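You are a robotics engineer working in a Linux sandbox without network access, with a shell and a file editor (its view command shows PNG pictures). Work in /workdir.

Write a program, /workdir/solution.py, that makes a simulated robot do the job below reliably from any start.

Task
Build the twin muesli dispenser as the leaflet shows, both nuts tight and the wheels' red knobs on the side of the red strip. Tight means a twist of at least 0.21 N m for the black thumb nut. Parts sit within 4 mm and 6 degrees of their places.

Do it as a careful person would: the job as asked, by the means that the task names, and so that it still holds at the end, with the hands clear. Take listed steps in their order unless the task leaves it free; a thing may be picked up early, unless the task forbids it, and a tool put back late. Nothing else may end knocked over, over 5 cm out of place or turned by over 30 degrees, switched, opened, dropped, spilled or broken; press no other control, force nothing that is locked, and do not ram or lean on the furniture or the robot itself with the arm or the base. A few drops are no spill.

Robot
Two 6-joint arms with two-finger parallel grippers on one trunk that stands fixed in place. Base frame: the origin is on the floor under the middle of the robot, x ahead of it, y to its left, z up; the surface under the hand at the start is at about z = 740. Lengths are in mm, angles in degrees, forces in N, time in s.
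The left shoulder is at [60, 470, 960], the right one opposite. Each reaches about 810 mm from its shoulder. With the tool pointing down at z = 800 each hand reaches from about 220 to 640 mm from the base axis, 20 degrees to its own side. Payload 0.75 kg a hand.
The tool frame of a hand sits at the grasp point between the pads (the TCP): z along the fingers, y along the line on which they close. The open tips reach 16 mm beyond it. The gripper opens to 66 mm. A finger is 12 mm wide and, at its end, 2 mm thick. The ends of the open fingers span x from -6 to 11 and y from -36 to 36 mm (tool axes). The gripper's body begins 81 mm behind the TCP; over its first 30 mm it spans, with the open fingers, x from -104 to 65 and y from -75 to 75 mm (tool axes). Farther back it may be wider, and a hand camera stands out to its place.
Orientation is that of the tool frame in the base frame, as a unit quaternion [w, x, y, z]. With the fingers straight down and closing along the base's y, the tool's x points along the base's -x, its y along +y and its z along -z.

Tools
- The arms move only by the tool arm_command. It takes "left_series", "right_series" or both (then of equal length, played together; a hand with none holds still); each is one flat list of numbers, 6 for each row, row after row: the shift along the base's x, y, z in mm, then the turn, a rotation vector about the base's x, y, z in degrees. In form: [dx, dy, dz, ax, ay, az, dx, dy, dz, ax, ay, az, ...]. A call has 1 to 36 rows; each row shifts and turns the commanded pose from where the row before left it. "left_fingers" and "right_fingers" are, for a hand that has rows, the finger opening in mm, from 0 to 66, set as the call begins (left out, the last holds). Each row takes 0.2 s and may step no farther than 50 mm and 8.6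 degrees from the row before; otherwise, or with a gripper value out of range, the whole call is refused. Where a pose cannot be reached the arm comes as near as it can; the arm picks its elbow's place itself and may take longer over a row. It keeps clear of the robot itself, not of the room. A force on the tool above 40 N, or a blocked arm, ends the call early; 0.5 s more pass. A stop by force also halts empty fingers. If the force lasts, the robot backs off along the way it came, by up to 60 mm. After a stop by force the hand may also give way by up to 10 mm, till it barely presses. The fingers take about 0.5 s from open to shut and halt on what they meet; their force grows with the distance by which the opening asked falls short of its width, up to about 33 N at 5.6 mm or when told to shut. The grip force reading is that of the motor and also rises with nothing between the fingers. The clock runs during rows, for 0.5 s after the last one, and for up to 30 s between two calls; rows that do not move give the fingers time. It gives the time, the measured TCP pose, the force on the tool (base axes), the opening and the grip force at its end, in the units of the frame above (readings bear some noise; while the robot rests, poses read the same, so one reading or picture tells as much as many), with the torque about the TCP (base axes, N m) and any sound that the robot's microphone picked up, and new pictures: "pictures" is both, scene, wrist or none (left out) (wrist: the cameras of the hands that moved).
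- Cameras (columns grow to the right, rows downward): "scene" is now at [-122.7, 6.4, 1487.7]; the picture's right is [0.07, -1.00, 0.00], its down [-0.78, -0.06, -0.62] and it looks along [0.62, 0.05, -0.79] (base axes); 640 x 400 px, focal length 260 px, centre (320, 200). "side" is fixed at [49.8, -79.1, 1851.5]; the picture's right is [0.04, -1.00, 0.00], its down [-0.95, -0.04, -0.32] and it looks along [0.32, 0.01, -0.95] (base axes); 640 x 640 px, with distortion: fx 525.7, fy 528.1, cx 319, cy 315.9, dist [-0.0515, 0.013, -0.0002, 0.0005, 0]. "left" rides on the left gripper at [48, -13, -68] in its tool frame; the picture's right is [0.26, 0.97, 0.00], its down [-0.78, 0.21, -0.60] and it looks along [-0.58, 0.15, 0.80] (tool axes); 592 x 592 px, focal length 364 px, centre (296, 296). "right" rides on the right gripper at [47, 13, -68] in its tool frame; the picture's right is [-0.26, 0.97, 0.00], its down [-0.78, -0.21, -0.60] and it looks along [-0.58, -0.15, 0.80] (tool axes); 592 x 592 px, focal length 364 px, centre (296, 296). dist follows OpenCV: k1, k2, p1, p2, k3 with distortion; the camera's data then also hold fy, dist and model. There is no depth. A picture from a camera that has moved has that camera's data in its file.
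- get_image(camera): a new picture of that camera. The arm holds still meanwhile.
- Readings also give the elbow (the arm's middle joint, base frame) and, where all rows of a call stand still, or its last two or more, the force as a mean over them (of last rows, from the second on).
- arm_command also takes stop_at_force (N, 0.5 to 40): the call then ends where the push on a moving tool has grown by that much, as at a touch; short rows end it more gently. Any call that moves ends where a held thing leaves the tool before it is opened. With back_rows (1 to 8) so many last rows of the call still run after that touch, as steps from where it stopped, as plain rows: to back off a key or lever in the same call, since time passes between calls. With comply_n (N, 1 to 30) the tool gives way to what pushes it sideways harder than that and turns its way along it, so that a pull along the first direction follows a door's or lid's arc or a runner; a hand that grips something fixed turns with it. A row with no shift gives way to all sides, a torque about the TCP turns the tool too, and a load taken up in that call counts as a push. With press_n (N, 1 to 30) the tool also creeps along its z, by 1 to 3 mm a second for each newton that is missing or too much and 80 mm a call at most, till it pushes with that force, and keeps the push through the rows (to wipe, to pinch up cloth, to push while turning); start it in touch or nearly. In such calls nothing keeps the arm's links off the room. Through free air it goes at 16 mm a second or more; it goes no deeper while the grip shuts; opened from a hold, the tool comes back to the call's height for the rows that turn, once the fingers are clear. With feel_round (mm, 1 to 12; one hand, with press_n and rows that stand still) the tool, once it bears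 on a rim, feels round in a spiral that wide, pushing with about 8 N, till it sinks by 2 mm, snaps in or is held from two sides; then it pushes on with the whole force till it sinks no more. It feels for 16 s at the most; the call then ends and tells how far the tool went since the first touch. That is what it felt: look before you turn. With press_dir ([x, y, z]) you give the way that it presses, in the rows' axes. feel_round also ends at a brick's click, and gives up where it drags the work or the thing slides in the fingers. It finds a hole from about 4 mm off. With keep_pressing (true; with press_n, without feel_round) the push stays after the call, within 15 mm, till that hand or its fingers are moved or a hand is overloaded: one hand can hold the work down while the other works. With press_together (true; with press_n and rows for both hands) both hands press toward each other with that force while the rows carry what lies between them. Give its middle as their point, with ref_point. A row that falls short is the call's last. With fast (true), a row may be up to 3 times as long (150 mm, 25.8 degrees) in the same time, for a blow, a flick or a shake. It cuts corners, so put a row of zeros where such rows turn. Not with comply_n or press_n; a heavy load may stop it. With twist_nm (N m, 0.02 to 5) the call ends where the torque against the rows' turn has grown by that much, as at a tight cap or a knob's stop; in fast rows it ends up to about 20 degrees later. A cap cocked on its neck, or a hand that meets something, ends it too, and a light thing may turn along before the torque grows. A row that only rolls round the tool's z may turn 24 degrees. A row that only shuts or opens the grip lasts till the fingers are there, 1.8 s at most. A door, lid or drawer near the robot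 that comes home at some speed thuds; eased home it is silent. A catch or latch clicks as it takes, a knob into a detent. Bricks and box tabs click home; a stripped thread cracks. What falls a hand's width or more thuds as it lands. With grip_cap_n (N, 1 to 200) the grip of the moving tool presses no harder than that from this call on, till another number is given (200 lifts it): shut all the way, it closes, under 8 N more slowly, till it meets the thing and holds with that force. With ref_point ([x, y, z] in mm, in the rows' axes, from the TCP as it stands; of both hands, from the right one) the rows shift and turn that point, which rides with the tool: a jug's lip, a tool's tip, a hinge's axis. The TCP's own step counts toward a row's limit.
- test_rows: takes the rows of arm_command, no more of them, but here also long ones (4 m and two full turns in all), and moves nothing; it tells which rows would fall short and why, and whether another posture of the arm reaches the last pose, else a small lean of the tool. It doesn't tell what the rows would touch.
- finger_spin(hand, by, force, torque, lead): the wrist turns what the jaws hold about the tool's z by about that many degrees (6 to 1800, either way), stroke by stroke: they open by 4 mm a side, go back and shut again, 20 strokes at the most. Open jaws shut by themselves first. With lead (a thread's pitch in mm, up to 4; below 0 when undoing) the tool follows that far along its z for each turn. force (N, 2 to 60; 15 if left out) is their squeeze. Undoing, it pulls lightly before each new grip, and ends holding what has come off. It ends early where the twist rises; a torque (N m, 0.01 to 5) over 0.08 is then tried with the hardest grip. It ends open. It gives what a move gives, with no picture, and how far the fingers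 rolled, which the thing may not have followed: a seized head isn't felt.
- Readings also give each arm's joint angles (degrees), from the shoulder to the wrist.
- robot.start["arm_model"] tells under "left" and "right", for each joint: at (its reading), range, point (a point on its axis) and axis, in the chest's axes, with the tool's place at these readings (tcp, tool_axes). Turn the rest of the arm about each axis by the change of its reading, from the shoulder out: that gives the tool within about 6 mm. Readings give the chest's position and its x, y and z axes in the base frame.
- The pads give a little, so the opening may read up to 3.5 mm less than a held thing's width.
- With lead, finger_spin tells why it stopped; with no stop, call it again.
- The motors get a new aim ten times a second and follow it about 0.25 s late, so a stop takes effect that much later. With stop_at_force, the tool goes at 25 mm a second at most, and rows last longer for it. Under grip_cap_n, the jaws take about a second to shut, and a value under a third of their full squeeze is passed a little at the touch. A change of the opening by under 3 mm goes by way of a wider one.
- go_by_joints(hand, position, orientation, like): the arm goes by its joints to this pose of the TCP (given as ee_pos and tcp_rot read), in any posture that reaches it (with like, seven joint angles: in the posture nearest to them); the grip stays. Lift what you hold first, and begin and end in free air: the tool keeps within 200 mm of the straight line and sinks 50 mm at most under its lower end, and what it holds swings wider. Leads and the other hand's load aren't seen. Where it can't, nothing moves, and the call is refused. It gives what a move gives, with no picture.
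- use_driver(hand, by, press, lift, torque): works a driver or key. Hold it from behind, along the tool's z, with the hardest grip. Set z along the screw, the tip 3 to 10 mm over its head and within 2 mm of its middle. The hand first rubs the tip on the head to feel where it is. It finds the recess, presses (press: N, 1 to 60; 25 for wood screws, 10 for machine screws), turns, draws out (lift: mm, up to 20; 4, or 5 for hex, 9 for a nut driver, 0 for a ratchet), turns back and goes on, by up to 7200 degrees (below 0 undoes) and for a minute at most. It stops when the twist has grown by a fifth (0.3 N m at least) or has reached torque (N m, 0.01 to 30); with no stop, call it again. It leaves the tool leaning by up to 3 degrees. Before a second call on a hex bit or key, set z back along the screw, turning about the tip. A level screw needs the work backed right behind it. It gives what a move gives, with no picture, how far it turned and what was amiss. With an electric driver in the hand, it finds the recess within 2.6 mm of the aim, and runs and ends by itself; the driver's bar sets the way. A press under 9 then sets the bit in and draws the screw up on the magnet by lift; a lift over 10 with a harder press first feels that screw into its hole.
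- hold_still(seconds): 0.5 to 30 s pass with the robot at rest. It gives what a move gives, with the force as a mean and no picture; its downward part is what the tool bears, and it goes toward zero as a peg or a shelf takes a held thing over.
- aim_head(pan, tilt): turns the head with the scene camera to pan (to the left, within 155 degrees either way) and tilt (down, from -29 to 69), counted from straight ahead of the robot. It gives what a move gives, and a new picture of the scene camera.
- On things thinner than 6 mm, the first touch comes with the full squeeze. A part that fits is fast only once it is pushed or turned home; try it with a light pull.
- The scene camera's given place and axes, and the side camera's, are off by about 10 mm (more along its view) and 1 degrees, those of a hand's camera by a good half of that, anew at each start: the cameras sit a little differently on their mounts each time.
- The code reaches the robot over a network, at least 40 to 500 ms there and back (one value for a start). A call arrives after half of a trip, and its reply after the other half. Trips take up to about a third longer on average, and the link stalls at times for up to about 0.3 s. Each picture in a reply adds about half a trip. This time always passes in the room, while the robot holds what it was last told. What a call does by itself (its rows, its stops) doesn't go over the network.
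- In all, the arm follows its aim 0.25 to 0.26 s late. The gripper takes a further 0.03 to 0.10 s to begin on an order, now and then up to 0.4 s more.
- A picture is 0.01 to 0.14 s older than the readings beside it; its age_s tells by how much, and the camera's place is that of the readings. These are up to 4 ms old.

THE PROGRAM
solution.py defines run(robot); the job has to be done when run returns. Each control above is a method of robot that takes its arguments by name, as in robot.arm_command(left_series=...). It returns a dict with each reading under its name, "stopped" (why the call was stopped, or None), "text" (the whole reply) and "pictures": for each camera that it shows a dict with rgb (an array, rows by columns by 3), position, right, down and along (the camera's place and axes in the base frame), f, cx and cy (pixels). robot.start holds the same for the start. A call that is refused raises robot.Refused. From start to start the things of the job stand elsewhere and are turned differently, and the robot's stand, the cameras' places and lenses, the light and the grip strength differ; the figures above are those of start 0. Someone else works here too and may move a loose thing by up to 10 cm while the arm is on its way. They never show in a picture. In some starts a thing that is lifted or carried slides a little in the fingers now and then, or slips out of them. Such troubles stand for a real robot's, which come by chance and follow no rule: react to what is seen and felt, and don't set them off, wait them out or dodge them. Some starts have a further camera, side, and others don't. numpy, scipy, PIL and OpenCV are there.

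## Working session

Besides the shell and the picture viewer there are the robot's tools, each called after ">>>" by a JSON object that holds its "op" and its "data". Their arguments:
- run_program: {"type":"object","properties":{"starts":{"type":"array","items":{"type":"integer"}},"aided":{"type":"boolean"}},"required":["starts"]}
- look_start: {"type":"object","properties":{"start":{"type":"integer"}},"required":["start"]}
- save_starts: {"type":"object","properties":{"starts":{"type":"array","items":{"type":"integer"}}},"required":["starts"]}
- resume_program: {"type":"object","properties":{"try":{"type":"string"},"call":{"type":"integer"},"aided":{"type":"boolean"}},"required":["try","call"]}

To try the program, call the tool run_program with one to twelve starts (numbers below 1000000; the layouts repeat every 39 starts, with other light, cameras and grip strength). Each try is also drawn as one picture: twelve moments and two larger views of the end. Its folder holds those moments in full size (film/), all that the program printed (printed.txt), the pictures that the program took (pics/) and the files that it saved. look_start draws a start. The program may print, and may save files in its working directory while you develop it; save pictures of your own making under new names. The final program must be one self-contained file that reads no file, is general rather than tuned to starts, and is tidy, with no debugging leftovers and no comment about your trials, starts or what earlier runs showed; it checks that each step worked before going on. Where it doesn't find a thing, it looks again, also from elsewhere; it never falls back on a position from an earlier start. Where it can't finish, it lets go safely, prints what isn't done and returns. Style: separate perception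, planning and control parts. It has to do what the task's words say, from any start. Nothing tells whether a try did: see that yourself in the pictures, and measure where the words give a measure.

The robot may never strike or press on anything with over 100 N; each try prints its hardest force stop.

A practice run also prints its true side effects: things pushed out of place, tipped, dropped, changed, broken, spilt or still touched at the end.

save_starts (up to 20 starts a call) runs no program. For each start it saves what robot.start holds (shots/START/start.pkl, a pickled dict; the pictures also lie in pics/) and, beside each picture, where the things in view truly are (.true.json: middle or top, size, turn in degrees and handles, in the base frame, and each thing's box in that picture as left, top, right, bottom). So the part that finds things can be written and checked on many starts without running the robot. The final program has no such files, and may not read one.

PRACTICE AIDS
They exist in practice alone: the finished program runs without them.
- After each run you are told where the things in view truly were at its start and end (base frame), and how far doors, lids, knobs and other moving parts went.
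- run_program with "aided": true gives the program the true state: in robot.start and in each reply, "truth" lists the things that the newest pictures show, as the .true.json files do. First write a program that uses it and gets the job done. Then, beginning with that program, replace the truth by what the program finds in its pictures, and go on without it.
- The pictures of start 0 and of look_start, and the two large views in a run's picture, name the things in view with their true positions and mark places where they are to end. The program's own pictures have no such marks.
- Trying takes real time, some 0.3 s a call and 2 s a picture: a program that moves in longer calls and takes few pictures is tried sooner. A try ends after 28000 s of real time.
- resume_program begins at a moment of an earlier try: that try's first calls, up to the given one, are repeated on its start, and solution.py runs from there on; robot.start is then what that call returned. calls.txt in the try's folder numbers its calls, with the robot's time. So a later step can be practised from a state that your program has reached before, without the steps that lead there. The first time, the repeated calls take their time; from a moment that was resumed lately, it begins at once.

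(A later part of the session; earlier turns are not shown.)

```bash
cd /workdir; cat src/25_parts.py src/27_kinds.py src/30_edges.py
```

```text
def base_shape():
    shape = Shape(4.0)
    plate = pair(154.6), pair(54.7)
    shape.block(*plate, (3.0, 13.8), STEEL)
    shape.rectangle(*plate, 3.0)
    shape.rectangle(*plate, 13.8)
    shape.block(pair(100), (-55.9, -41.9), (3.0, 14.7), RED)
    shape.rectangle(pair(100), (-55.9, -41.9), 14.7)
    shape.path([(-100, -55.9, 14), (-100, -55.9, 3), (100, -55.9, 3), (100, -55.9, 14)])
    for side in pair(1):
        rod, ring = pose((135 * side, 0, 0)), pose((50 * side, 0, 0))
        shape.drum((3.9, 3.9), (13.8, 120.8), STEEL, frame=rod)
        shape.circle(3.0, 122.0, rod)
        shape.drum((28.9, 28.9), (13.8, 18.9), BLACK, bore=(25, 25), frame=ring, outline=False)
        for radius, z in itertools.product((25.0, 28.9), (13.8, 18.9)):
            shape.circle(radius, z, ring)
    return shape.finish()


def yoke_shape():
    shape = Shape(3.5)
    for ys in (-28.8, -18.7), (18.7, 28.8):
        shape.block(pair(152.8), ys, (0, 10), WOOD)
    for xs in (-152.8, -68.7), pair(31.3), (68.7, 152.8):
        shape.block(xs, pair(28.8), (0, 10), WOOD)
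    for z in 0, 10:
        shape.rectangle(pair(152.8), pair(28.8), z)
        for side in pair(1):
            shape.rectangle((31.3 * side, 68.7 * side), pair(18.7), z)
            shape.circle(4.7, z, pose((135 * side, 0, 0)))
    return shape.finish()


def cup_shape():
    shape = Shape()
    shape.drum((22.8, 28.0), (0, 42), WHITE, bore=(20.2, 25.4))
    shape.drum((21.8, 21.8), (0, 2.5), WHITE, outline=False)
    for radius, z in (22.8, 0), (28.0, 42), (25.4, 42):
        shape.circle(radius, z)
    return shape.finish()


def pillar_shape():
    shape = Shape()
    shape.drum((11.8, 11.8), (0, 80), BLACK)
    for radius, z in itertools.product((11.8, 4.3), (0, 80)):
        shape.circle(radius, z)
    return shape.finish()


def nut_shape():
    shape = Shape(2.0)
    shape.drum((14.7, 14.7), (5.6, 17), BLACK)
    shape.drum((9.0, 9.0), (0, 5.6), BLACK, outline=False)
    for radius, z in (14.7, 5.6), (14.7, 17), (3.9, 17):
        shape.circle(radius, z)
    return shape.finish()


def chamber_shape():
    shape = Shape()
    outer, inner, spigot, hole = 27.9, 24.6, 17.4, 14.7
    slot = [(8.0, 74), (4.8, 68.5), (4.8, 35.9)]
    for side in pair(1):
        wall = inner * side, outer * side
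        shape.block(wall, pair(outer), (12.3, 74), WHITE)
        shape.block(pair(outer), wall, (12.3, 35.9), WHITE)
        for half, zs in (outer, (12.3, 14.9)), (spigot, (0, 12.3)):
            shape.block((hole * side, half * side), pair(half), zs, WHITE)
            shape.block(pair(half), (hole * side, half * side), zs, WHITE)
        for cheek in pair(1):
            shape.solid([(cheek * x, y, z) for y in wall for x, z in slot + [(outer, 35.9), (outer, 74)]], WHITE)
        for half in inner, outer:
            shape.path([(half * side, -half, 74), (half * side, half, 74)])
            rim = [(half, 74)] + slot
            shape.path([(x, half * side, z) for x, z in [(-x, z) for x, z in rim] + rim[::-1]])
    shape.uprights(pair(outer), pair(outer), (12.3, 74))
    for half, z in (outer, 12.3), (hole, 14.9), (spigot, 0):
        shape.rectangle(pair(half), pair(half), z)
    return shape.finish()


def wheel_shape():
    """The axle runs along y through the origin, which lies amid the paddles; the knob is on the -y side."""
    shape = Shape()
    axle = spun(0, -90)
    shape.drum((14.5, 14.5), (-53.7, -35.9), RED, frame=axle)
    shape.drum((3.9, 3.9), (-35.9, 33.7), STEEL, frame=axle)
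    shape.drum((7.0, 7.0), pair(22.4), WHITE, frame=axle, outline=False)
    for radius, z in (14.5, -53.7), (14.5, -35.9), (3.9, 33.7):
        shape.circle(radius, z, axle)
    for angle in range(0, 360, 60):
        paddle = axle @ spun(2, angle)
        shape.block((0, 21), pair(1), pair(22.4), WHITE, paddle)
        shape.path([(7, 0, -22.4), (21, 0, -22.4), (21, 0, 22.4), (7, 0, 22.4)], frame=paddle)
    return shape.finish()


def hopper_shape():
    shape = Shape(3.0)
    for side, (half, zs) in itertools.product(pair(1), ((23.3, (0, 8.1)), (28.0, (8.1, 11.6)))):
        shape.block((21 * side, half * side), pair(half), zs, BLACK)
        shape.block(pair(half), (21 * side, half * side), zs, BLACK)
    for half, z in (21.0, 0), (23.3, 0), (28.0, 8.1), (28.0, 11.6):
        shape.rectangle(pair(half), pair(half), z)
    shape.drum((27.1, 41.0), (11.6, 30.2), CLEAR, bore=(24.5, 38))
    shape.drum((41.0, 41.0), (30.2, 108), CLEAR, bore=(38, 38))
    for radius, z in (24.5, 11.6), (41.1, 101), (41.1, 108), (38.0, 108):
        shape.circle(radius, z)
    return shape.finish()


def lid_shape():
    shape = Shape(3.0)
    shape.drum((34.5, 34.5), (0, 8.1), BLACK, outline=False)
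    shape.drum((41.6, 41.6), (8.1, 12.4), RED, outline=False)
    shape.drum((10.4, 10.4), (12.4, 32), RED)
    for radius, z in (34.5, 0), (41.6, 8.1), (41.6, 12.4), (10.4, 12.4), (10.4, 32):
        shape.circle(radius, z)
    return shape.finish()


def leaflet_shape():
    """The card leans back along x from its foot."""
    shape = Shape(8.0)
    card = spun(1, 30)
    shape.block((0, 3), pair(212), (0, 303), WHITE, card)
    shape.path([(0, -212, 0), (0, 212, 0), (0, 212, 303), (0, -212, 303)], closed=True, frame=card)
    return shape.finish()


@functools.cache
def jaws_shape(opening):
    """The two fingers, with the edges that the hand's camera sees."""
    shape = Shape(1.5)
    back, front, outside = (-0.9, -0.1, 15.6), (8.8, 0.1, 16.0), (8.8, 1.6, 16.0)
    tip = [back, front, outside, (-0.9, 1.4, 15.6), (-23.2, 6.15, -45), (-23.2, 26, -45),
           (-20, 24.6, -36), (19.3, 24.6, -36), (19.3, 3.5, -36)]
    root = [(x, y, z) for z, xs, ys in ((-32, (-19, 19), (4.5, 23)), (-43, (-25, 31), (5.5, 27)),
                                       (-55, (-26, 32), (7, 28)), (-81, (-22, 22), (7, 29)))
            for x in xs for y in ys]
    for side in pair(1):
        finger = pose((0, side * opening / 2, 0), np.diag([1, side, 1]))
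        shape.solid(carry(finger, tip), BLACK)
        shape.solid(carry(finger, root), BLACK)
        shape.path([(-23.2, 6.15, -45), back, front], frame=finger)
        shape.path([outside, (15.0, 15.3, -15)], frame=finger)
    return shape.finish()


def gripper_shape(side):
    shape = Shape()
    shape.block(pair(25), pair(75), (-112, -80), BLACK)
    shape.solid([(x, y, z) for x, z in ((38, -76), (58, -60), (66, -72), (60, -96), (20, -96))
                 for y in (13 * side - 14, 13 * side + 14)], BLACK)
    shape.solid([(x, y, z) for x, z in ((-104, -112), (-80, -86), (-30, -110), (-30, -150), (-72, -150))
                 for y in pair(26)], BLACK)
    shape.drum((40, 45), (-225, -112), BLACK, outline=False)
    return shape.finish()


def link_shape(radius, length):
    shape = Shape()
    shape.drum((radius, radius), (-radius, length + radius / 2), BLACK, outline=False)
    return shape.finish()


# ---------------------------------------------------------------------------
# The kinds of things, and where the leaflet puts them
# ---------------------------------------------------------------------------

@dataclass(eq=False)
class Kind:
    """A kind of thing. It looks the same when turned by the period about its axis; a round one has period 0."""
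    name: str
    shape: Shape
    material: int
    count: int
    period: float
    axis: int = 2
    rests: list = field(default_factory=lambda: [np.eye(4)])

    def twins(self):
        """The turns that leave the thing looking the same."""
        return [spun(self.axis, angle) for angle in np.arange(0, 360, self.period or 10)]

    def yaw_period(self, rest):
        """The same period for turns on the table."""
        return self.period if abs(rest[2, self.axis]) > 0.99 else 360


def lying(shape, rotation):
    return pose((0, 0, -(shape.hull @ rotation[2]).min()), rotation)


LEAFLET = Kind("leaflet", leaflet_shape(), WHITE, 1, 360)
BASE = Kind("base", base_shape(), STEEL, 1, 360)
CUP = Kind("cup", cup_shape(), WHITE, 2, 0)
PILLAR = Kind("pillar", pillar_shape(), BLACK, 2, 0)
YOKE = Kind("yoke", yoke_shape(), WOOD, 1, 180)
NUT = Kind("nut", nut_shape(), BLACK, 2, 0)
CHAMBER = Kind("chamber", chamber_shape(), WHITE, 2, 180)
WHEEL = Kind("wheel", wheel_shape(), WHITE, 2, 60, axis=1, rests=[pose((0, 0, 18.4))])
HOPPER = Kind("hopper", hopper_shape(), CLEAR, 2, 90)
LID = Kind("lid", lid_shape(), RED, 2, 0)
KINDS = [LEAFLET, BASE, YOKE, CUP, PILLAR, NUT, CHAMBER, WHEEL, HOPPER, LID]


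# ---------------------------------------------------------------------------
# Perception: fitting the models' edges to a picture
# ---------------------------------------------------------------------------

# For each material: its lightness, blueness and redness, then how much each of them varies.
LOOKS = np.array([
    [0.0, 0.45, -0.25, 0.30, 0.08, 0.06],
    [0.25, 0.0, 0.0, 0.45, 0.10, 0.04],
    [-0.9, 0.05, 0.0, 0.25, 0.12, 0.06],
    [-0.4, -1.1, 1.1, 0.30, 0.20, 0.20],
    [-0.1, -0.75, 0.35, 0.35, 0.15, 0.08],
    [0.1, 0.05, 0.0, 0.70, 0.25, 0.12],
    [0.0, 0.25, -0.12, 0.40, 0.25, 0.15],
    [0.0, 0.15, -0.08, 0.50, 0.40, 0.30],
])
CHANNEL_GAINS = np.array([1.0, 1.5, 1.0])


def colour_steps(steps, level):
    """Changes of lightness, blueness and redness from RGB changes about a mean colour."""
    relative = steps / (level + 12.0)
    r, g, b = relative[..., 0], relative[..., 1], relative[..., 2]
    return np.stack([steps.sum(-1) / (level.sum(-1) + 36.0), b - r, r - g], -1)


def stated_pose(picture):
    axes = np.array([picture["right"], picture["down"], picture["along"]], float).T
    return pose(picture["position"], Rotation.from_matrix(axes).as_matrix())


class View:
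    """A picture and its lens. Poses given to its methods are in the camera's frame."""

    def __init__(self, picture):
        self.rgb = cv2.GaussianBlur(picture["rgb"].astype(np.float32), (0, 0), 0.6)
        self.focal = float(picture["f"])
        self.centre = np.array([picture["cx"], picture["cy"]]) - 0.5
        self.size = np.array(self.rgb.shape[1::-1])
        self.hidden = np.zeros(self.rgb.shape[:2], np.uint8)
        self._responses = {}

    def project(self, points):
        return self.centre + self.focal * points[..., :2] / np.maximum(points[..., 2:], 1.0)

    def rays(self, pixels):
        return unit(np.c_[(pixels - self.centre) / self.focal, np.ones(len(pixels))])

    def shows(self, pixels, border=3):
        inside = np.all((pixels >= border) & (pixels <= self.size - 1 - border), -1)
        columns, rows = np.moveaxis(np.clip(np.rint(pixels), 0, self.size - 1).astype(int), -1, 0)
        return inside & (self.hidden[rows, columns] == 0)

    def colours(self, pixels):
        grid = pixels.astype(np.float32)
        return cv2.remap(self.rgb, grid[..., 0], grid[..., 1], cv2.INTER_LINEAR, borderMode=cv2.BORDER_REPLICATE)

    def hide(self, shape, placement, grow):
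        """Leaves out of the picture what a shape covers, and so many pixels around it."""
        mask = np.zeros_like(self.hidden)
        for solid in shape.solids:
            corners = carry(placement, solid)
            if corners[:, 2].mean() > 10:
                outline = cv2.convexHull(np.clip(self.project(corners) * 8, -1e5, 1e5).astype(np.int32))
                cv2.fillConvexPoly(mask, outline, 1, shift=3)
        self.hidden |= cv2.dilate(mask, disc(grow))

    def responses(self, slack):
        """For eight directions, how well an edge across that direction shows within the slack of each pixel."""
        if slack not in self._responses:
            level = cv2.blur(self.rgb, (7, 7))
            gx, gy = (colour_steps(cv2.Sobel(self.rgb, cv2.CV_32F, dx, 1 - dx) / 8, level) * CHANNEL_GAINS
                      for dx in (1, 0))
            xx, xy, yy = ((a * b).sum(-1).astype(np.float32) for a, b in ((gx, gx), (gx, gy), (gy, gy)))
            energy = xx + yy + 1e-9
            strength = energy / (energy + 0.035 ** 2) * (self.hidden == 0)
            maps = []
            for angle in np.arange(8) * np.pi / 8:
                c, s = math.cos(angle), math.sin(angle)
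                along = (c * c * xx + 2 * c * s * xy + s * s * yy) / energy
                sharp = (strength * along ** 6).astype(np.float32)
                soft = cv2.GaussianBlur(cv2.dilate(sharp, disc(slack)), (0, 0), 0.5 + 0.7 * slack)
                maps.append(soft - 0.6 * cv2.blur(soft, (31, 31)))
            self._responses[slack] = np.array(maps)
        return self._responses[slack]


def disc(radius):
    return cv2.getStructuringElement(cv2.MORPH_ELLIPSE, (2 * radius + 1, 2 * radius + 1))


def cast_rays(rays, bodies, margin=0.0):
    """Distance and material of what each of the camera's rays meets first among (shape, pose) pairs."""
    depth, material = np.full(len(rays), np.inf), np.full(len(rays), UNKNOWN)
    for shape, placement in bodies:
        found, kind = shape.cast(inverse(placement)[:3, 3], rays @ placement[:3, :3], margin)
        nearer = found < depth
        depth[nearer], material[nearer] = found[nearer], kind[nearer]
    return depth, material


def image_normals(view, points, tangents):
    along = unit(view.project(points + 0.1 * tangents) - view.project(points))
    return np.c_[-along[:, 1], along[:, 0]]


class Outline:
    """The edges of one thing that should show in a view, and the picture's edges near them."""

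    def __init__(self, view, shape, placement, others=(), behind=UNKNOWN, gap=3.0):
        self.view = view
        points, tangents = shape.edges(inverse(placement)[:3, 3])
        seen, directions = carry(placement, points), tangents @ placement[:3, :3].T
        pixels = view.project(seen)
        length = np.linalg.norm(view.project(seen + shape.spacing * directions) - pixels, axis=1)
        share = np.minimum(length / gap, 1.0)
        keep = np.diff(np.r_[0, np.floor(np.cumsum(share) + 1e-6)]) > 0
        keep = np.nonzero(keep & (seen[:, 2] > 15) & view.shows(pixels))[0]
        distance = np.linalg.norm(seen[keep], axis=1)
        rays = seen[keep] / distance[:, None]
        free = cast_rays(rays, [(shape, placement)], -0.25)[0] > distance - 1.0
        free &= cast_rays(rays, others, 0.5)[0] > distance - 4.0
        keep = keep[free]
        self.points, self.tangents = points[keep], tangents[keep]
        normals = image_normals(view, seen[keep], directions[keep])
        sides = np.vstack([pixels[keep] - 2 * normals, pixels[keep] + 2 * normals])
        materials = cast_rays(view.rays(sides), [(shape, placement), *others])[1].reshape(2, -1)
        before, after = LOOKS[np.where(materials == UNKNOWN, behind, materials)]
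        self.expected = np.clip((after[:, :3] - before[:, :3]) / np.hypot(after[:, 3:], before[:, 3:]), -2, 2) / 2
        self.weights = np.where((materials[0] == materials[1]) & (materials[0] != UNKNOWN), 0.6, 1.0)

    def __len__(self):
        return len(self.points)

    def match(self, placements, slack):
        """How well the edges lie on the picture's at each of many poses."""
        seen = np.einsum("kij,nj->kni", placements[:, :3, :3], self.points) + placements[:, None, :3, 3]
        middle = placements[len(placements) // 2]
        normals = image_normals(self.view, carry(middle, self.points), self.tangents @ middle[:3, :3].T)
        bins = np.rint(np.arctan2(normals[:, 1], normals[:, 0]) * 8 / np.pi).astype(int) % 8
        pixels = np.clip(np.rint(self.view.project(seen)), 0, self.view.size - 1).astype(int)
        return self.view.responses(slack)[bins, pixels[..., 1], pixels[..., 0]] @ self.weights / self.weights.sum()

    def search(self, placement, reach):
        """Collects the best few picture edges across each model edge, within the reach in pixels."""
        seen = carry(placement, self.points)
        self.origins = self.view.project(seen)
        self.normals = image_normals(self.view, seen, self.tangents @ placement[:3, :3].T)
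        offsets = np.arange(-reach - 2, reach + 3.0)
        line = self.origins[:, None] + offsets[:, None] * self.normals[:, None]
        sideways = (self.normals[:, ::-1] * (1, -1))[:, None]
        profile = sum(self.view.colours(line + k * sideways) for k in (-1.2, 0, 1.2)) / 3
        raw = (profile[:, 2:] - profile[:, :-2]) / 2
        steps = colour_steps(raw, cv2.blur(profile, (7, 1))[:, 1:-1]) * CHANNEL_GAINS
        size = np.linalg.norm(steps, axis=-1)
        against = (np.maximum(-steps * self.expected[:, None], 0) * np.abs(steps)).sum(-1) / (size ** 2 + 1e-9)
        slope = np.sqrt((raw ** 2).sum(-1) + 2 * (raw[..., 2] - raw[..., 0]) ** 2)
        left, top, right = slope[:, :-2], slope[:, 1:-1], slope[:, 2:]
        quality = (size ** 2 / (size ** 2 + 0.03 ** 2) * (1 - against) ** 3)[:, 1:-1]
        quality *= (top > left) & (top >= right) & self.view.shows(line[:, 2:-2], 1)
        places = offsets[2:-2] + np.clip(0.5 * (left - right) / np.minimum(left - 2 * top + right, -1e-6), -0.5, 0.5)
        best = np.argsort(-quality, axis=1)[:, :5]
        self.offsets, self.quality = np.take_along_axis(places, best, 1), np.take_along_axis(quality, best, 1)

    def misfit(self, placement, spread):
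        """Each edge's distance to its likeliest picture edge, a weight, and the distance's slope by the pose."""
        seen = carry(placement, self.points)
        moved = ((self.view.project(seen) - self.origins) * self.normals).sum(1)
        gaps = self.offsets - moved[:, None]
        likely = self.quality * np.exp(-0.5 * (gaps / spread) ** 2)
        rows, pick = np.arange(len(gaps)), likely.argmax(1)
        z = seen[:, 2:]
        slope = np.c_[self.normals, -(self.normals * seen[:, :2] / z).sum(1)] * self.view.focal / z
        jacobian = np.c_[slope, np.radians(np.cross(seen - placement[:3, 3], slope))]
        return gaps[rows, pick], likely[rows, pick] * self.weights, jacobian

    def support(self, placement):
        """The share of the edges that lie on an edge of the picture."""
        return self.misfit(placement, 1.2)[1].sum() / self.weights.sum()


@dataclass
class Sighting:
    """A thing's pose in a camera's frame, with the information and the remaining pull of the picture's edges."""
    placement: np.ndarray
    information: np.ndarray
    pull: np.ndarray
    support: float = 1.0
    edges: int = 0
    surprise: float = 0.0


def settle(outline, placement, expected, prior, spreads):
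    """Moves a pose onto the picture's edges, trusting ever closer ones only."""
    for spread in spreads:
        outline.search(placement, int(2.5 * spread) + 1)
        for _ in range(3):
            gaps, weights, jacobian = outline.misfit(placement, spread)
            weighted = jacobian.T * weights / max(spread, 1.2) ** 2
            pull = weighted @ gaps - prior @ step_between(expected, placement)
            placement = nudged(placement, np.linalg.solve(weighted @ jacobian + prior, pull))
    return placement


def likely_poses(outline, expected, covariance, count):
    """Tries a grid of poses over the doubt; gives the best few distinct ones, and the grid's step in pixels."""
    outline.search(expected, 1)
    jacobian = outline.misfit(expected, 1.0)[2]
    root = np.linalg.cholesky(covariance)
    motions, directions = np.linalg.eigh(root.T @ jacobian.T @ jacobian @ root / len(outline))
    motions = np.sqrt(np.maximum(motions, 1e-9))
    if motions.max() < 0.8:
        return [expected], 1
    for slack in 1, 2, 3, 5, 8, 12:
        halves = np.floor(3.2 * motions / (1.1 * slack) + 0.35).astype(int)
        if np.prod(2 * halves + 1.0) <= 40000:
            break
    cells = np.indices(2 * halves + 1).reshape(6, -1).T - halves
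    scaled = cells * 1.1 * slack / motions
    near = (scaled ** 2).sum(1) < 3.6 ** 2
    cells, scaled = cells[near], scaled[near]
    steps = scaled @ (root @ directions).T
    poses = np.tile(expected, (len(steps), 1, 1))
    poses[:, :3, :3] = turn(steps[:, 3:]) @ expected[:3, :3]
    poses[:, :3, 3] += steps[:, :3]
    scores = outline.match(poses, slack) - 0.003 * (scaled ** 2).sum(1)
    best = []
    while len(best) < count and scores.max() > -np.inf:
        best.append(scores.argmax())
        scores[np.abs(cells - cells[best[-1]]).max(1) <= 1] = -np.inf
    return poses[best], slack


def sight(view, shape, expected, covariance, others=(), behind=UNKNOWN, tries=4):
    """Looks for a thing within the doubt about its expected pose. None if too little of it is in view."""
    outline = Outline(view, shape, expected, others, behind, gap=5.0)
    if len(outline) < 10:
        return None
    covariance = covariance + 1e-6 * np.eye(6)
    prior = np.linalg.inv(covariance)
    starts, slack = likely_poses(outline, expected, covariance, tries)

    def surprise(placement):
        step = step_between(expected, placement)
        return step @ prior @ step

    def merit(start):
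        local = outline if slack < 3 else Outline(view, shape, start, others, behind, gap=5.0)
        if len(local) < 10:
            return -1.0, start
        placement = settle(local, start, expected, prior, [s for s in (8, 5, 3, 2, 1.3) if s <= slack + 1.5])
        return local.support(placement) - 0.006 * surprise(placement), placement

    placement = max(map(merit, starts), key=lambda found: found[0])[1]
    outline = Outline(view, shape, placement, others, behind)
    if len(outline) < 12:
        return None
    placement = settle(outline, placement, expected, prior, (1.5, 1.0))
    gaps, weights, jacobian = outline.misfit(placement, 1.0)
    weighted = jacobian.T * weights / 1.2 ** 2
    towards = carry(placement, outline.points).mean(0)
    floor = block_diag(np.outer(towards, towards) * 0.004 ** 2 + 0.15 ** 2 * np.eye(3), 0.15 ** 2 * np.eye(3))
    floor = lever(placement[:3, 3] - towards) @ floor @ lever(placement[:3, 3] - towards).T
    damping = np.linalg.inv(np.eye(6) + weighted @ jacobian @ floor)
    return Sighting(placement, damping @ weighted @ jacobian, damping @ weighted @ gaps,
                    outline.support(placement), len(outline), surprise(placement))
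```

```bash
cd /workdir; cat src/32_survey.py src/35_linkage.py src/40_belief.py
```

```text
# ---------------------------------------------------------------------------
# Perception: finding things on the mat by their colours
# ---------------------------------------------------------------------------

# For each material: the logarithms of its lightness, blueness and redness beside the mat's, then their spreads.
TINTS = np.array([
    [-0.05, 0.0, 0.0, 0.25, 0.045, 0.04],
    [0.03, -0.31, 0.0, 0.32, 0.065, 0.04],
    [-1.2, -0.17, 0.0, 0.38, 0.18, 0.06],
    [-0.5, -1.25, 0.45, 0.40, 0.35, 0.18],
    [-0.15, -0.88, -0.04, 0.35, 0.16, 0.06],
    [-0.08, -0.31, 0.0, 0.30, 0.06, 0.04],
    [-0.15, -0.16, 0.0, 0.22, 0.055, 0.04],
])


@dataclass
class Find:
    kind: Kind
    placement: np.ndarray
    gain: float = 0.0
    quality: float = 0.0


class Survey:
    """Explains a picture's colours as things that rest on the mat. Poses are in the robot's frame."""

    def __init__(self, view, camera):
        self.view, self.camera = view, camera
        self.step = max(1, round(2.2 * view.focal / (camera[2, 3] - TABLE)))
        size = view.size // self.step
        rgb, hidden = (cv2.resize(image[:size[1] * self.step, :size[0] * self.step], size, interpolation=cv2.INTER_AREA)
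                       for image in (view.rgb, view.hidden.astype(np.float32)))
        cells = np.moveaxis(np.indices(size[::-1])[::-1], 0, -1)
        self.rays = view.rays(self.pixel(cells.reshape(-1, 2))).reshape(*size[::-1], 3) @ camera[:3, :3].T
        self.fits = self.material_fits(rgb, (hidden == 0) & (self.rays[..., 2] < -0.2))
        self.explained = self.fits[MAT].copy()
        self.depth = np.full(size[::-1], np.inf)

    def pixel(self, cells):
        return (cells + 0.5) * self.step - 0.5

    def cell(self, points):
        return (self.view.project(carry(inverse(self.camera), points)) + 0.5) / self.step - 0.5

    def point_at(self, cell, height):
        ray = self.camera[:3, :3] @ self.view.rays(self.pixel(np.array([cell])))[0]
        return self.camera[:3, 3] + ray * (height - self.camera[2, 3]) / min(ray[2], -0.05)

    def material_fits(self, rgb, shown):
        """For each material, how well it fits each pixel; all zero off the mat."""
        r, g, b = np.moveaxis(np.log(rgb + 8), -1, 0)
        tints = np.stack([np.log(rgb.mean(-1) + 8), b - r, r - g + 0.5 * (b - r)], -1)
        lit = shown & (tints[..., 0] > 3.7)
        self.mat = np.zeros(shown.shape, np.uint8)
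        if lit.sum() < 100:
            return np.zeros((len(TINTS), *shown.shape), np.float32)
        blue = (lit & (tints[..., 1] > np.percentile(tints[lit, 1], 96) - 0.1)).astype(np.uint8)
        blue = cv2.morphologyEx(blue, cv2.MORPH_OPEN, disc(2))
        if blue.any():
            tints -= np.median(tints[blue > 0], 0)
            cv2.fillConvexPoly(self.mat, cv2.convexHull(cv2.findNonZero(blue)), 1)
        self.mat = cv2.erode(self.mat, disc(1)) * shown
        distances = (((tints - TINTS[:, None, None, :3]) / TINTS[:, None, None, 3:]) ** 2).sum(-1)
        return (np.log(np.exp(-distances / 2) + 0.02) * self.mat).astype(np.float32)

    def render(self, shape, placement):
        """The part of the picture that a thing covers, with the depths and materials there; or None."""
        corners = self.cell(carry(placement, shape.hull))
        low = np.maximum(np.floor(corners.min(0)), 0).astype(int)
        high = np.minimum(np.ceil(corners.max(0)) + 1, self.depth.shape[::-1]).astype(int)
        if np.any(high <= low):
            return None
        window = slice(low[1], high[1]), slice(low[0], high[0])
        rays = self.rays[window]
        depth, material = shape.cast(carry(inverse(placement), self.camera[:3, 3]),
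                                     rays.reshape(-1, 3) @ placement[:3, :3], tinted=True)
        return window, depth.reshape(rays.shape[:2]), material.reshape(rays.shape[:2])

    def changes(self, shape, placement):
        """The pixels at which a thing would show, its depth there and how well it would fit them."""
        drawn = self.render(shape, placement)
        if drawn is None:
            return (np.zeros(0, int),) * 2, np.zeros(0), np.zeros(0), 0
        window, depth, material = drawn
        shows = (depth < self.depth[window]) & ((material != CLEAR) | np.isinf(self.depth[window]))
        rows, columns = np.nonzero(shows & (self.mat[window] > 0))
        where = rows + window[0].start, columns + window[1].start
        material = material[rows, columns]
        depth = np.where(material == CLEAR, 1e6, depth[rows, columns])
        return where, depth, self.fits[(material, *where)], np.isfinite(drawn[1]).sum()

    def explain(self, shape, placement):
        where, depth, fits, _ = self.changes(shape, placement)
        self.depth[where], self.explained[where] = depth, np.maximum(fits, -0.5)

    def weigh(self, find):
        where, _, fits, area = self.changes(find.kind.shape, find.placement)
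        find.gain = float((fits - self.explained[where]).sum())
        find.quality = find.gain / max(len(fits), 0.4 * area, 8)
        return find

    def slide(self, kind, placement, reach):
        """Shifts a thing over the table, within the reach in cells, to where it explains the most."""
        drawn = self.render(kind.shape, placement)
        if drawn is None:
            return Find(kind, placement, -np.inf)
        (rows, columns), depth, material = drawn
        height, width = self.depth.shape
        around = np.ix_(np.clip(np.arange(rows.start - reach, rows.stop + reach), 0, height - 1),
                        np.clip(np.arange(columns.start - reach, columns.stop + reach), 0, width - 1))
        middle = carry(placement, kind.shape.middle)
        free = self.depth[around] > np.linalg.norm(middle - self.camera[:3, 3])
        gains = np.zeros((2 * reach + 1,) * 2, np.float32)
        for m in np.unique(material[np.isfinite(depth)]):
            evidence = (self.fits[m][around] - self.explained[around]) * free
            gains += cv2.matchTemplate(evidence, (material == m).astype(np.float32), cv2.TM_CCORR)
        _, gain, _, peak = cv2.minMaxLoc(gains)
        moved = self.point_at(self.cell(middle) + peak - reach, middle[2])
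        return Find(kind, shifted(placement, moved - middle), gain)

    def seeds(self, kind, count):
        """Cells amid unexplained patches of the kind's material."""
        evidence = np.maximum(self.fits[kind.material] - self.explained, 0)
        width = 0.25 * np.median(np.ptp(kind.shape.hull, axis=0)) / 3.0
        smooth = cv2.GaussianBlur(evidence, (0, 0), max(width, 1.5))
        rows, columns = np.nonzero((smooth == cv2.dilate(smooth, disc(int(width) + 3))) & (smooth > 0.6))
        order = np.argsort(-smooth[rows, columns])[:count]
        return np.c_[columns, rows][order]

    def turned(self, find, yaws, reach):
        """The best of a find's poses after some turns about its middle, each with a slide by a share of its size."""
        middle = pose(carry(find.placement, find.kind.shape.middle))
        distance = np.linalg.norm((middle - self.camera)[:3, 3])
        cells = int(reach * find.kind.shape.radius * self.view.focal / self.step / distance) + 2
        poses = [middle @ spun(2, yaw) @ inverse(middle) @ find.placement for yaw in yaws]
        return max((self.slide(find.kind, placement, cells) for placement in poses), key=lambda found: found.gain)

    def fit(self, kind, rest, cell):
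        """The best pose of a resting thing that covers this cell."""
        middle = carry(rest, kind.shape.middle)
        find = Find(kind, pose(self.point_at(cell, TABLE + middle[2]) - middle) @ rest)
        period, step = kind.yaw_period(rest), min(30.0, 1800 / kind.shape.radius)
        find = self.turned(find, [0] if kind is LEAFLET else np.arange(0, period or 1, step), 0.7)
        return self.weigh(self.turned(find, [0], 0.2))

    def polish(self, find):
        period, step = find.kind.yaw_period(find.placement), min(30.0, 1800 / find.kind.shape.radius)
        for change in (step, step, step / 2, step / 4, step / 8) if period else (0,):
            find = self.turned(find, {-change, 0, change}, 0.2)
        return self.weigh(find)

    def search(self, wanted, accept, fallen=False):
        """Offers things of the wanted kinds, which are listed once for each; the large ones first."""
        wanted = list(wanted)
        for group in [LEAFLET], [BASE], [YOKE], KINDS[3:], KINDS[3:]:
            offers = [self.fit(kind, rest, cell) for kind in group if kind in wanted
                      for cell in self.seeds(kind, 3 if kind.count == 1 else 10)
                      for rest in kind.rests[:None if fallen else 1]]
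            while offers := [o for o in map(self.weigh, offers) if o.kind in wanted and o.quality > 0.8]:
                offers.sort(key=lambda offer: offer.gain * offer.quality)
                best = self.polish(offers.pop())
                if accept(best):
                    wanted.remove(best.kind)
                    self.explain(best.kind.shape, best.placement)


# ---------------------------------------------------------------------------
# Kinematics
# ---------------------------------------------------------------------------

class Linkage:
    """An arm's six joints: waist, shoulder, elbow, forearm roll, wrist pitch and wrist roll."""

    UPPER_ARM, FOREARM, TOOL = np.array([59.55, 0.0, 300.0]), 300.0, 199.75
    STRAIGHT_ELBOW = heading((UPPER_ARM[2], UPPER_ARM[0]))
    LOWEST = np.array([-100.0, -90.0, STRAIGHT_ELBOW + 12, -120.0, 10.0, -171.0])
    HIGHEST = np.array([100.0, 69.0, 165.0, 120.0, 122.0, 171.0])

    def __init__(self, side):
        """The side is 1 for the right arm and -1 for the left."""
        self.shoulder = np.array([60.0, -470.0 * side, 960.0])
        self.senses = np.array([side, 1, 1, side, 1, side])

    def links(self, joints):
        """The tool's pose, and a point and the direction of each joint's axis."""
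        point, rotation, points, axes = self.shoulder, np.eye(3), [], []
        offsets = {2: self.UPPER_ARM, 3: self.FOREARM * UP}
        for k, (axis, angle) in enumerate(zip((2, 1, 1, 2, 1, 2), joints)):
            if k in offsets:
                point = point + rotation @ offsets[k]
            rotation = rotation @ about(axis, angle)
            points.append(point)
            axes.append(rotation[:, axis])
        return pose(point + self.TOOL * rotation[:, 2], rotation), np.array(points), np.array(axes)

    def tool(self, joints):
        return self.links(joints)[0]

    def jacobian(self, joints):
        tool, points, axes = self.links(joints)
        return np.c_[np.radians(np.cross(axes, tool[:3, 3] - points)), axes].T

    def loads(self, joints):
        """Roughly, the torque of the links' weight about each joint, in N m."""
        tool, points, axes = self.links(joints)
        centres = np.array([points[1] + points[2], points[2] + points[3], 1.2 * points[3] + 0.8 * tool[:3, 3]]) / 2
        weights = np.array([7.8, 6.9, 7.8]) * (np.arange(6)[:, None] <= np.array([1, 2, 5]))
        moments = (weights[..., None] * (centres - points[:, None])).sum(1)
        return (np.cross(moments, -UP) * axes).sum(1) / 1000

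    def joints(self, tools):
        """The joint angles for one tool pose or many; out of reach, the elbow comes out straight."""
        wrist = tools[..., :3, 3] - self.TOOL * tools[..., :3, 2] - self.shoulder
        waist = np.arctan2(wrist[..., 1], wrist[..., 0])
        out, upper = np.hypot(wrist[..., 0], wrist[..., 1]), np.linalg.norm(self.UPPER_ARM)
        cosine = (out ** 2 + wrist[..., 2] ** 2 - upper ** 2 - self.FOREARM ** 2) / (2 * upper * self.FOREARM)
        bend = np.arccos(np.clip(cosine, -1, 1))
        rise = np.arctan2(out, wrist[..., 2])
        rise = rise - np.arctan2(self.FOREARM * np.sin(bend), upper + self.FOREARM * np.cos(bend))
        forearm = Rotation.from_euler("ZY", np.stack([waist, rise + bend], -1).reshape(-1, 2)).as_matrix()
        hand = np.swapaxes(forearm.reshape(tools[..., :3, :3].shape), -1, -2) @ tools[..., :3, :3]
        angles = np.stack([waist, rise, bend, np.arctan2(hand[..., 1, 2], hand[..., 0, 2]),
                           np.arccos(np.clip(hand[..., 2, 2], -1, 1)),
                           np.arctan2(hand[..., 2, 1], -hand[..., 2, 0])], -1)
        return np.degrees(angles) + self.STRAIGHT_ELBOW * np.array([0, -1, 1, 0, 0, 0])

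    def room(self, joints):
        """How many degrees the joints are from the nearest of their limits."""
        return np.minimum(joints - self.LOWEST, self.HIGHEST - joints).min(-1)


# ---------------------------------------------------------------------------
# Perception: one Kalman filter over the things' poses and the arms' errors
# ---------------------------------------------------------------------------

class Belief:
    """The joint uncertainty of all members. Each has a slot in it and can be nudged."""

    def __init__(self):
        self.covariance = np.zeros((0, 0))
        self.members = []

    def enrol(self, member, spreads):
        first = len(self.covariance)
        self.covariance = block_diag(self.covariance, np.diag(np.square(spreads)))
        self.members.append(member)
        return slice(first, len(self.covariance))

    def blank(self):
        return np.zeros((6, len(self.covariance)))

    def correct(self, node, camera, sighting):
        """Takes in what a camera's picture tells of a node."""
        applied = np.zeros(len(self.covariance))
        for _ in range(3):
            expected, slopes = node.seen_from(camera)
            shared = self.covariance @ slopes.T
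            gain = shared @ np.linalg.inv(np.eye(6) + sighting.information @ slopes @ shared)
            surprise = step_between(expected, sighting.placement) + slopes @ applied
            change = gain @ (sighting.information @ surprise + sighting.pull)
            for member in self.members:
                member.nudge((change - applied)[member.slot])
            applied = change
        self.covariance -= gain @ sighting.information @ shared.T
        self.covariance = (self.covariance + self.covariance.T) / 2


class Frame:
    """A member of the belief that has a placement, and slopes that tell how it moves with each number."""

    def seen_from(self, other):
        """The pose in another frame, and its slopes."""
        if other is None:
            return self.placement(), self.slopes()
        here, there = self.placement(), other.placement()
        slopes = self.slopes() - lever(here[:3, 3] - there[:3, 3]) @ other.slopes()
        return inverse(there) @ here, both(there[:3, :3].T) @ slopes

    def doubt(self, other):
        """The covariance of the pose in another frame."""
        slopes = self.seen_from(other)[1]
        return slopes @ self.belief.covariance @ slopes.T


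class Node(Frame):
    """A frame with an uncertain pose in its parent's frame, or in the robot's if it has no parent."""

    def __init__(self, belief, local, spreads, parent=None):
        self.belief, self.local, self.parent = belief, local, parent
        self.slot = belief.enrol(self, spreads)

    def nudge(self, step):
        self.local = nudged(self.local, step)

    def placement(self):
        return self.local if self.parent is None else self.parent.placement() @ self.local

    def slopes(self):
        if self.parent is None:
            slopes, above = self.belief.blank(), np.eye(4)
        else:
            above = self.parent.placement()
            slopes = lever(above[:3, :3] @ self.local[:3, 3]) @ self.parent.slopes()
        slopes[:, self.slot] = both(above[:3, :3])
        return slopes

    def attach(self, parent):
        """From now on rides with this parent, from where it is."""
        change = np.eye(len(self.belief.covariance))
        self.local, change[self.slot] = self.seen_from(parent)
        self.parent = parent
        self.belief.covariance = change @ self.belief.covariance @ change.T

    def reset(self, local, spreads, parent=None):
        self.local, self.parent = local, parent
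        self.belief.covariance[self.slot] = self.belief.covariance[:, self.slot] = 0
        self.loosen(spreads)

    def loosen(self, spreads, frame=None):
        """Adds doubt along and about the axes of a frame that is given in the parent's."""
        mixing = np.eye(6) if frame is None else lever(self.local[:3, 3] - frame[:3, 3]) @ both(frame[:3, :3])
        self.belief.covariance[self.slot, self.slot] += mixing @ np.diag(np.square(spreads)) @ mixing.T


class Hand(Frame):
    """Where a tool truly is: its joints' readings, with their offsets, the arm's sag and stand, and a rest."""

    OFFSETS, SAG, STAND, REST = slice(0, 6), slice(6, 12), slice(12, 15), slice(15, 21)
    SPREADS = np.array([1.0, 1.2, 1.5, 3.0, 3.0, 3.0, 0, 0.05, 0.08, 0.3, 0.5, 0, 2.0, 2.0, 2.0] +
                       [0.5] * 3 + [0.13] * 3)
    UPPER_ARM, FOREARM = link_shape(42, 306), link_shape(36, 300)

    def __init__(self, belief, name, start):
        side = 1 if name == "right" else -1
        self.belief, self.name, self.linkage = belief, name, Linkage(side)
        self.errors = np.zeros(len(self.SPREADS))
        self.slot = belief.enrol(self, self.SPREADS)
        self.gripper = gripper_shape(side)
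        self.mounts = []
        self.read(start)
        self.last_joints = self.joints
        self.camera = Node(belief, self.mounts[0], np.zeros(6), self)
        self.camera.loosen((3.5, 3.5, 8.0, 0.4, 0.4, 0.4), self.camera.local)

    def read(self, reply):
        """Takes the joints from the tool's reading, or from the camera's finer one if there is a picture."""
        rotation = Rotation.from_quat(np.roll(reply[f"{self.name}_tcp_rot"], -1)).as_matrix()
        tool = pose(reply[f"{self.name}_ee_pos"], rotation)
        picture = (reply.get("pictures") or {}).get(self.name)
        if picture is not None:
            self.mounts.append(inverse(tool) @ stated_pose(picture))
            steps = [step_between(self.mounts[0], mount) for mount in self.mounts]
            tool = stated_pose(picture) @ inverse(nudged(self.mounts[0], np.mean(steps, 0)))
        self.joints, self.opening = self.linkage.joints(tool), reply[f"{self.name}_opening"]

    def jaws(self, opening=None):
        return jaws_shape(round(self.opening if opening is None else opening))

    def bodies(self, joints, opening=None):
        """The shapes and poses of the jaws, the gripper, the forearm and the upper arm."""
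        tool, points = self.tool(joints), self.linkage.links(joints + self.bias(joints))[1]
        return [(self.jaws(opening), tool), (self.gripper, tool),
                (self.FOREARM, pointing(points[2], points[3])), (self.UPPER_ARM, pointing(points[1], points[2]))]

    def nudge(self, step):
        self.errors += step

    def bias(self, joints):
        return self.errors[self.OFFSETS] + self.errors[self.SAG] * self.linkage.loads(joints)

    def tool(self, joints):
        tool = self.linkage.tool(joints + self.bias(joints))
        return nudged(shifted(tool, self.errors[self.STAND]), self.errors[self.REST])

    def placement(self):
        return self.tool(self.joints)

    def slopes(self):
        jacobian = self.linkage.jacobian(self.joints + self.bias(self.joints))
        slopes = self.belief.blank()
        slopes[:, self.slot] = np.c_[jacobian, jacobian * self.linkage.loads(self.joints), np.eye(6, 3), np.eye(6)]
        return slopes

    def joints_for(self, tools):
        """The readings at which the tool truly has this pose, or roughly each of many poses."""
        bare = np.array(tools)
        bare[..., :3, 3] -= self.errors[self.STAND] + self.errors[self.REST][:3]
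        bare[..., :3, :3] = turn(-self.errors[self.REST][3:]) @ bare[..., :3, :3]
        joints = self.linkage.joints(bare)
        if joints.ndim > 1:
            return joints - self.bias(self.joints)
        return joints - self.bias(joints - self.errors[self.OFFSETS])

    def forget(self):
        """The unexplained rest of the error fades as the posture changes."""
        kept = 0.98 * math.exp(-np.linalg.norm(self.joints - self.last_joints) / 40)
        rest = slice(self.slot.start + self.REST.start, self.slot.stop)
        covariance = self.belief.covariance
        covariance[rest] *= kept
        covariance[:, rest] *= kept
        covariance[rest, rest] += np.diag((1 - kept ** 2) * self.SPREADS[self.REST] ** 2)
        self.errors[self.REST] *= kept
        self.last_joints = self.joints
```

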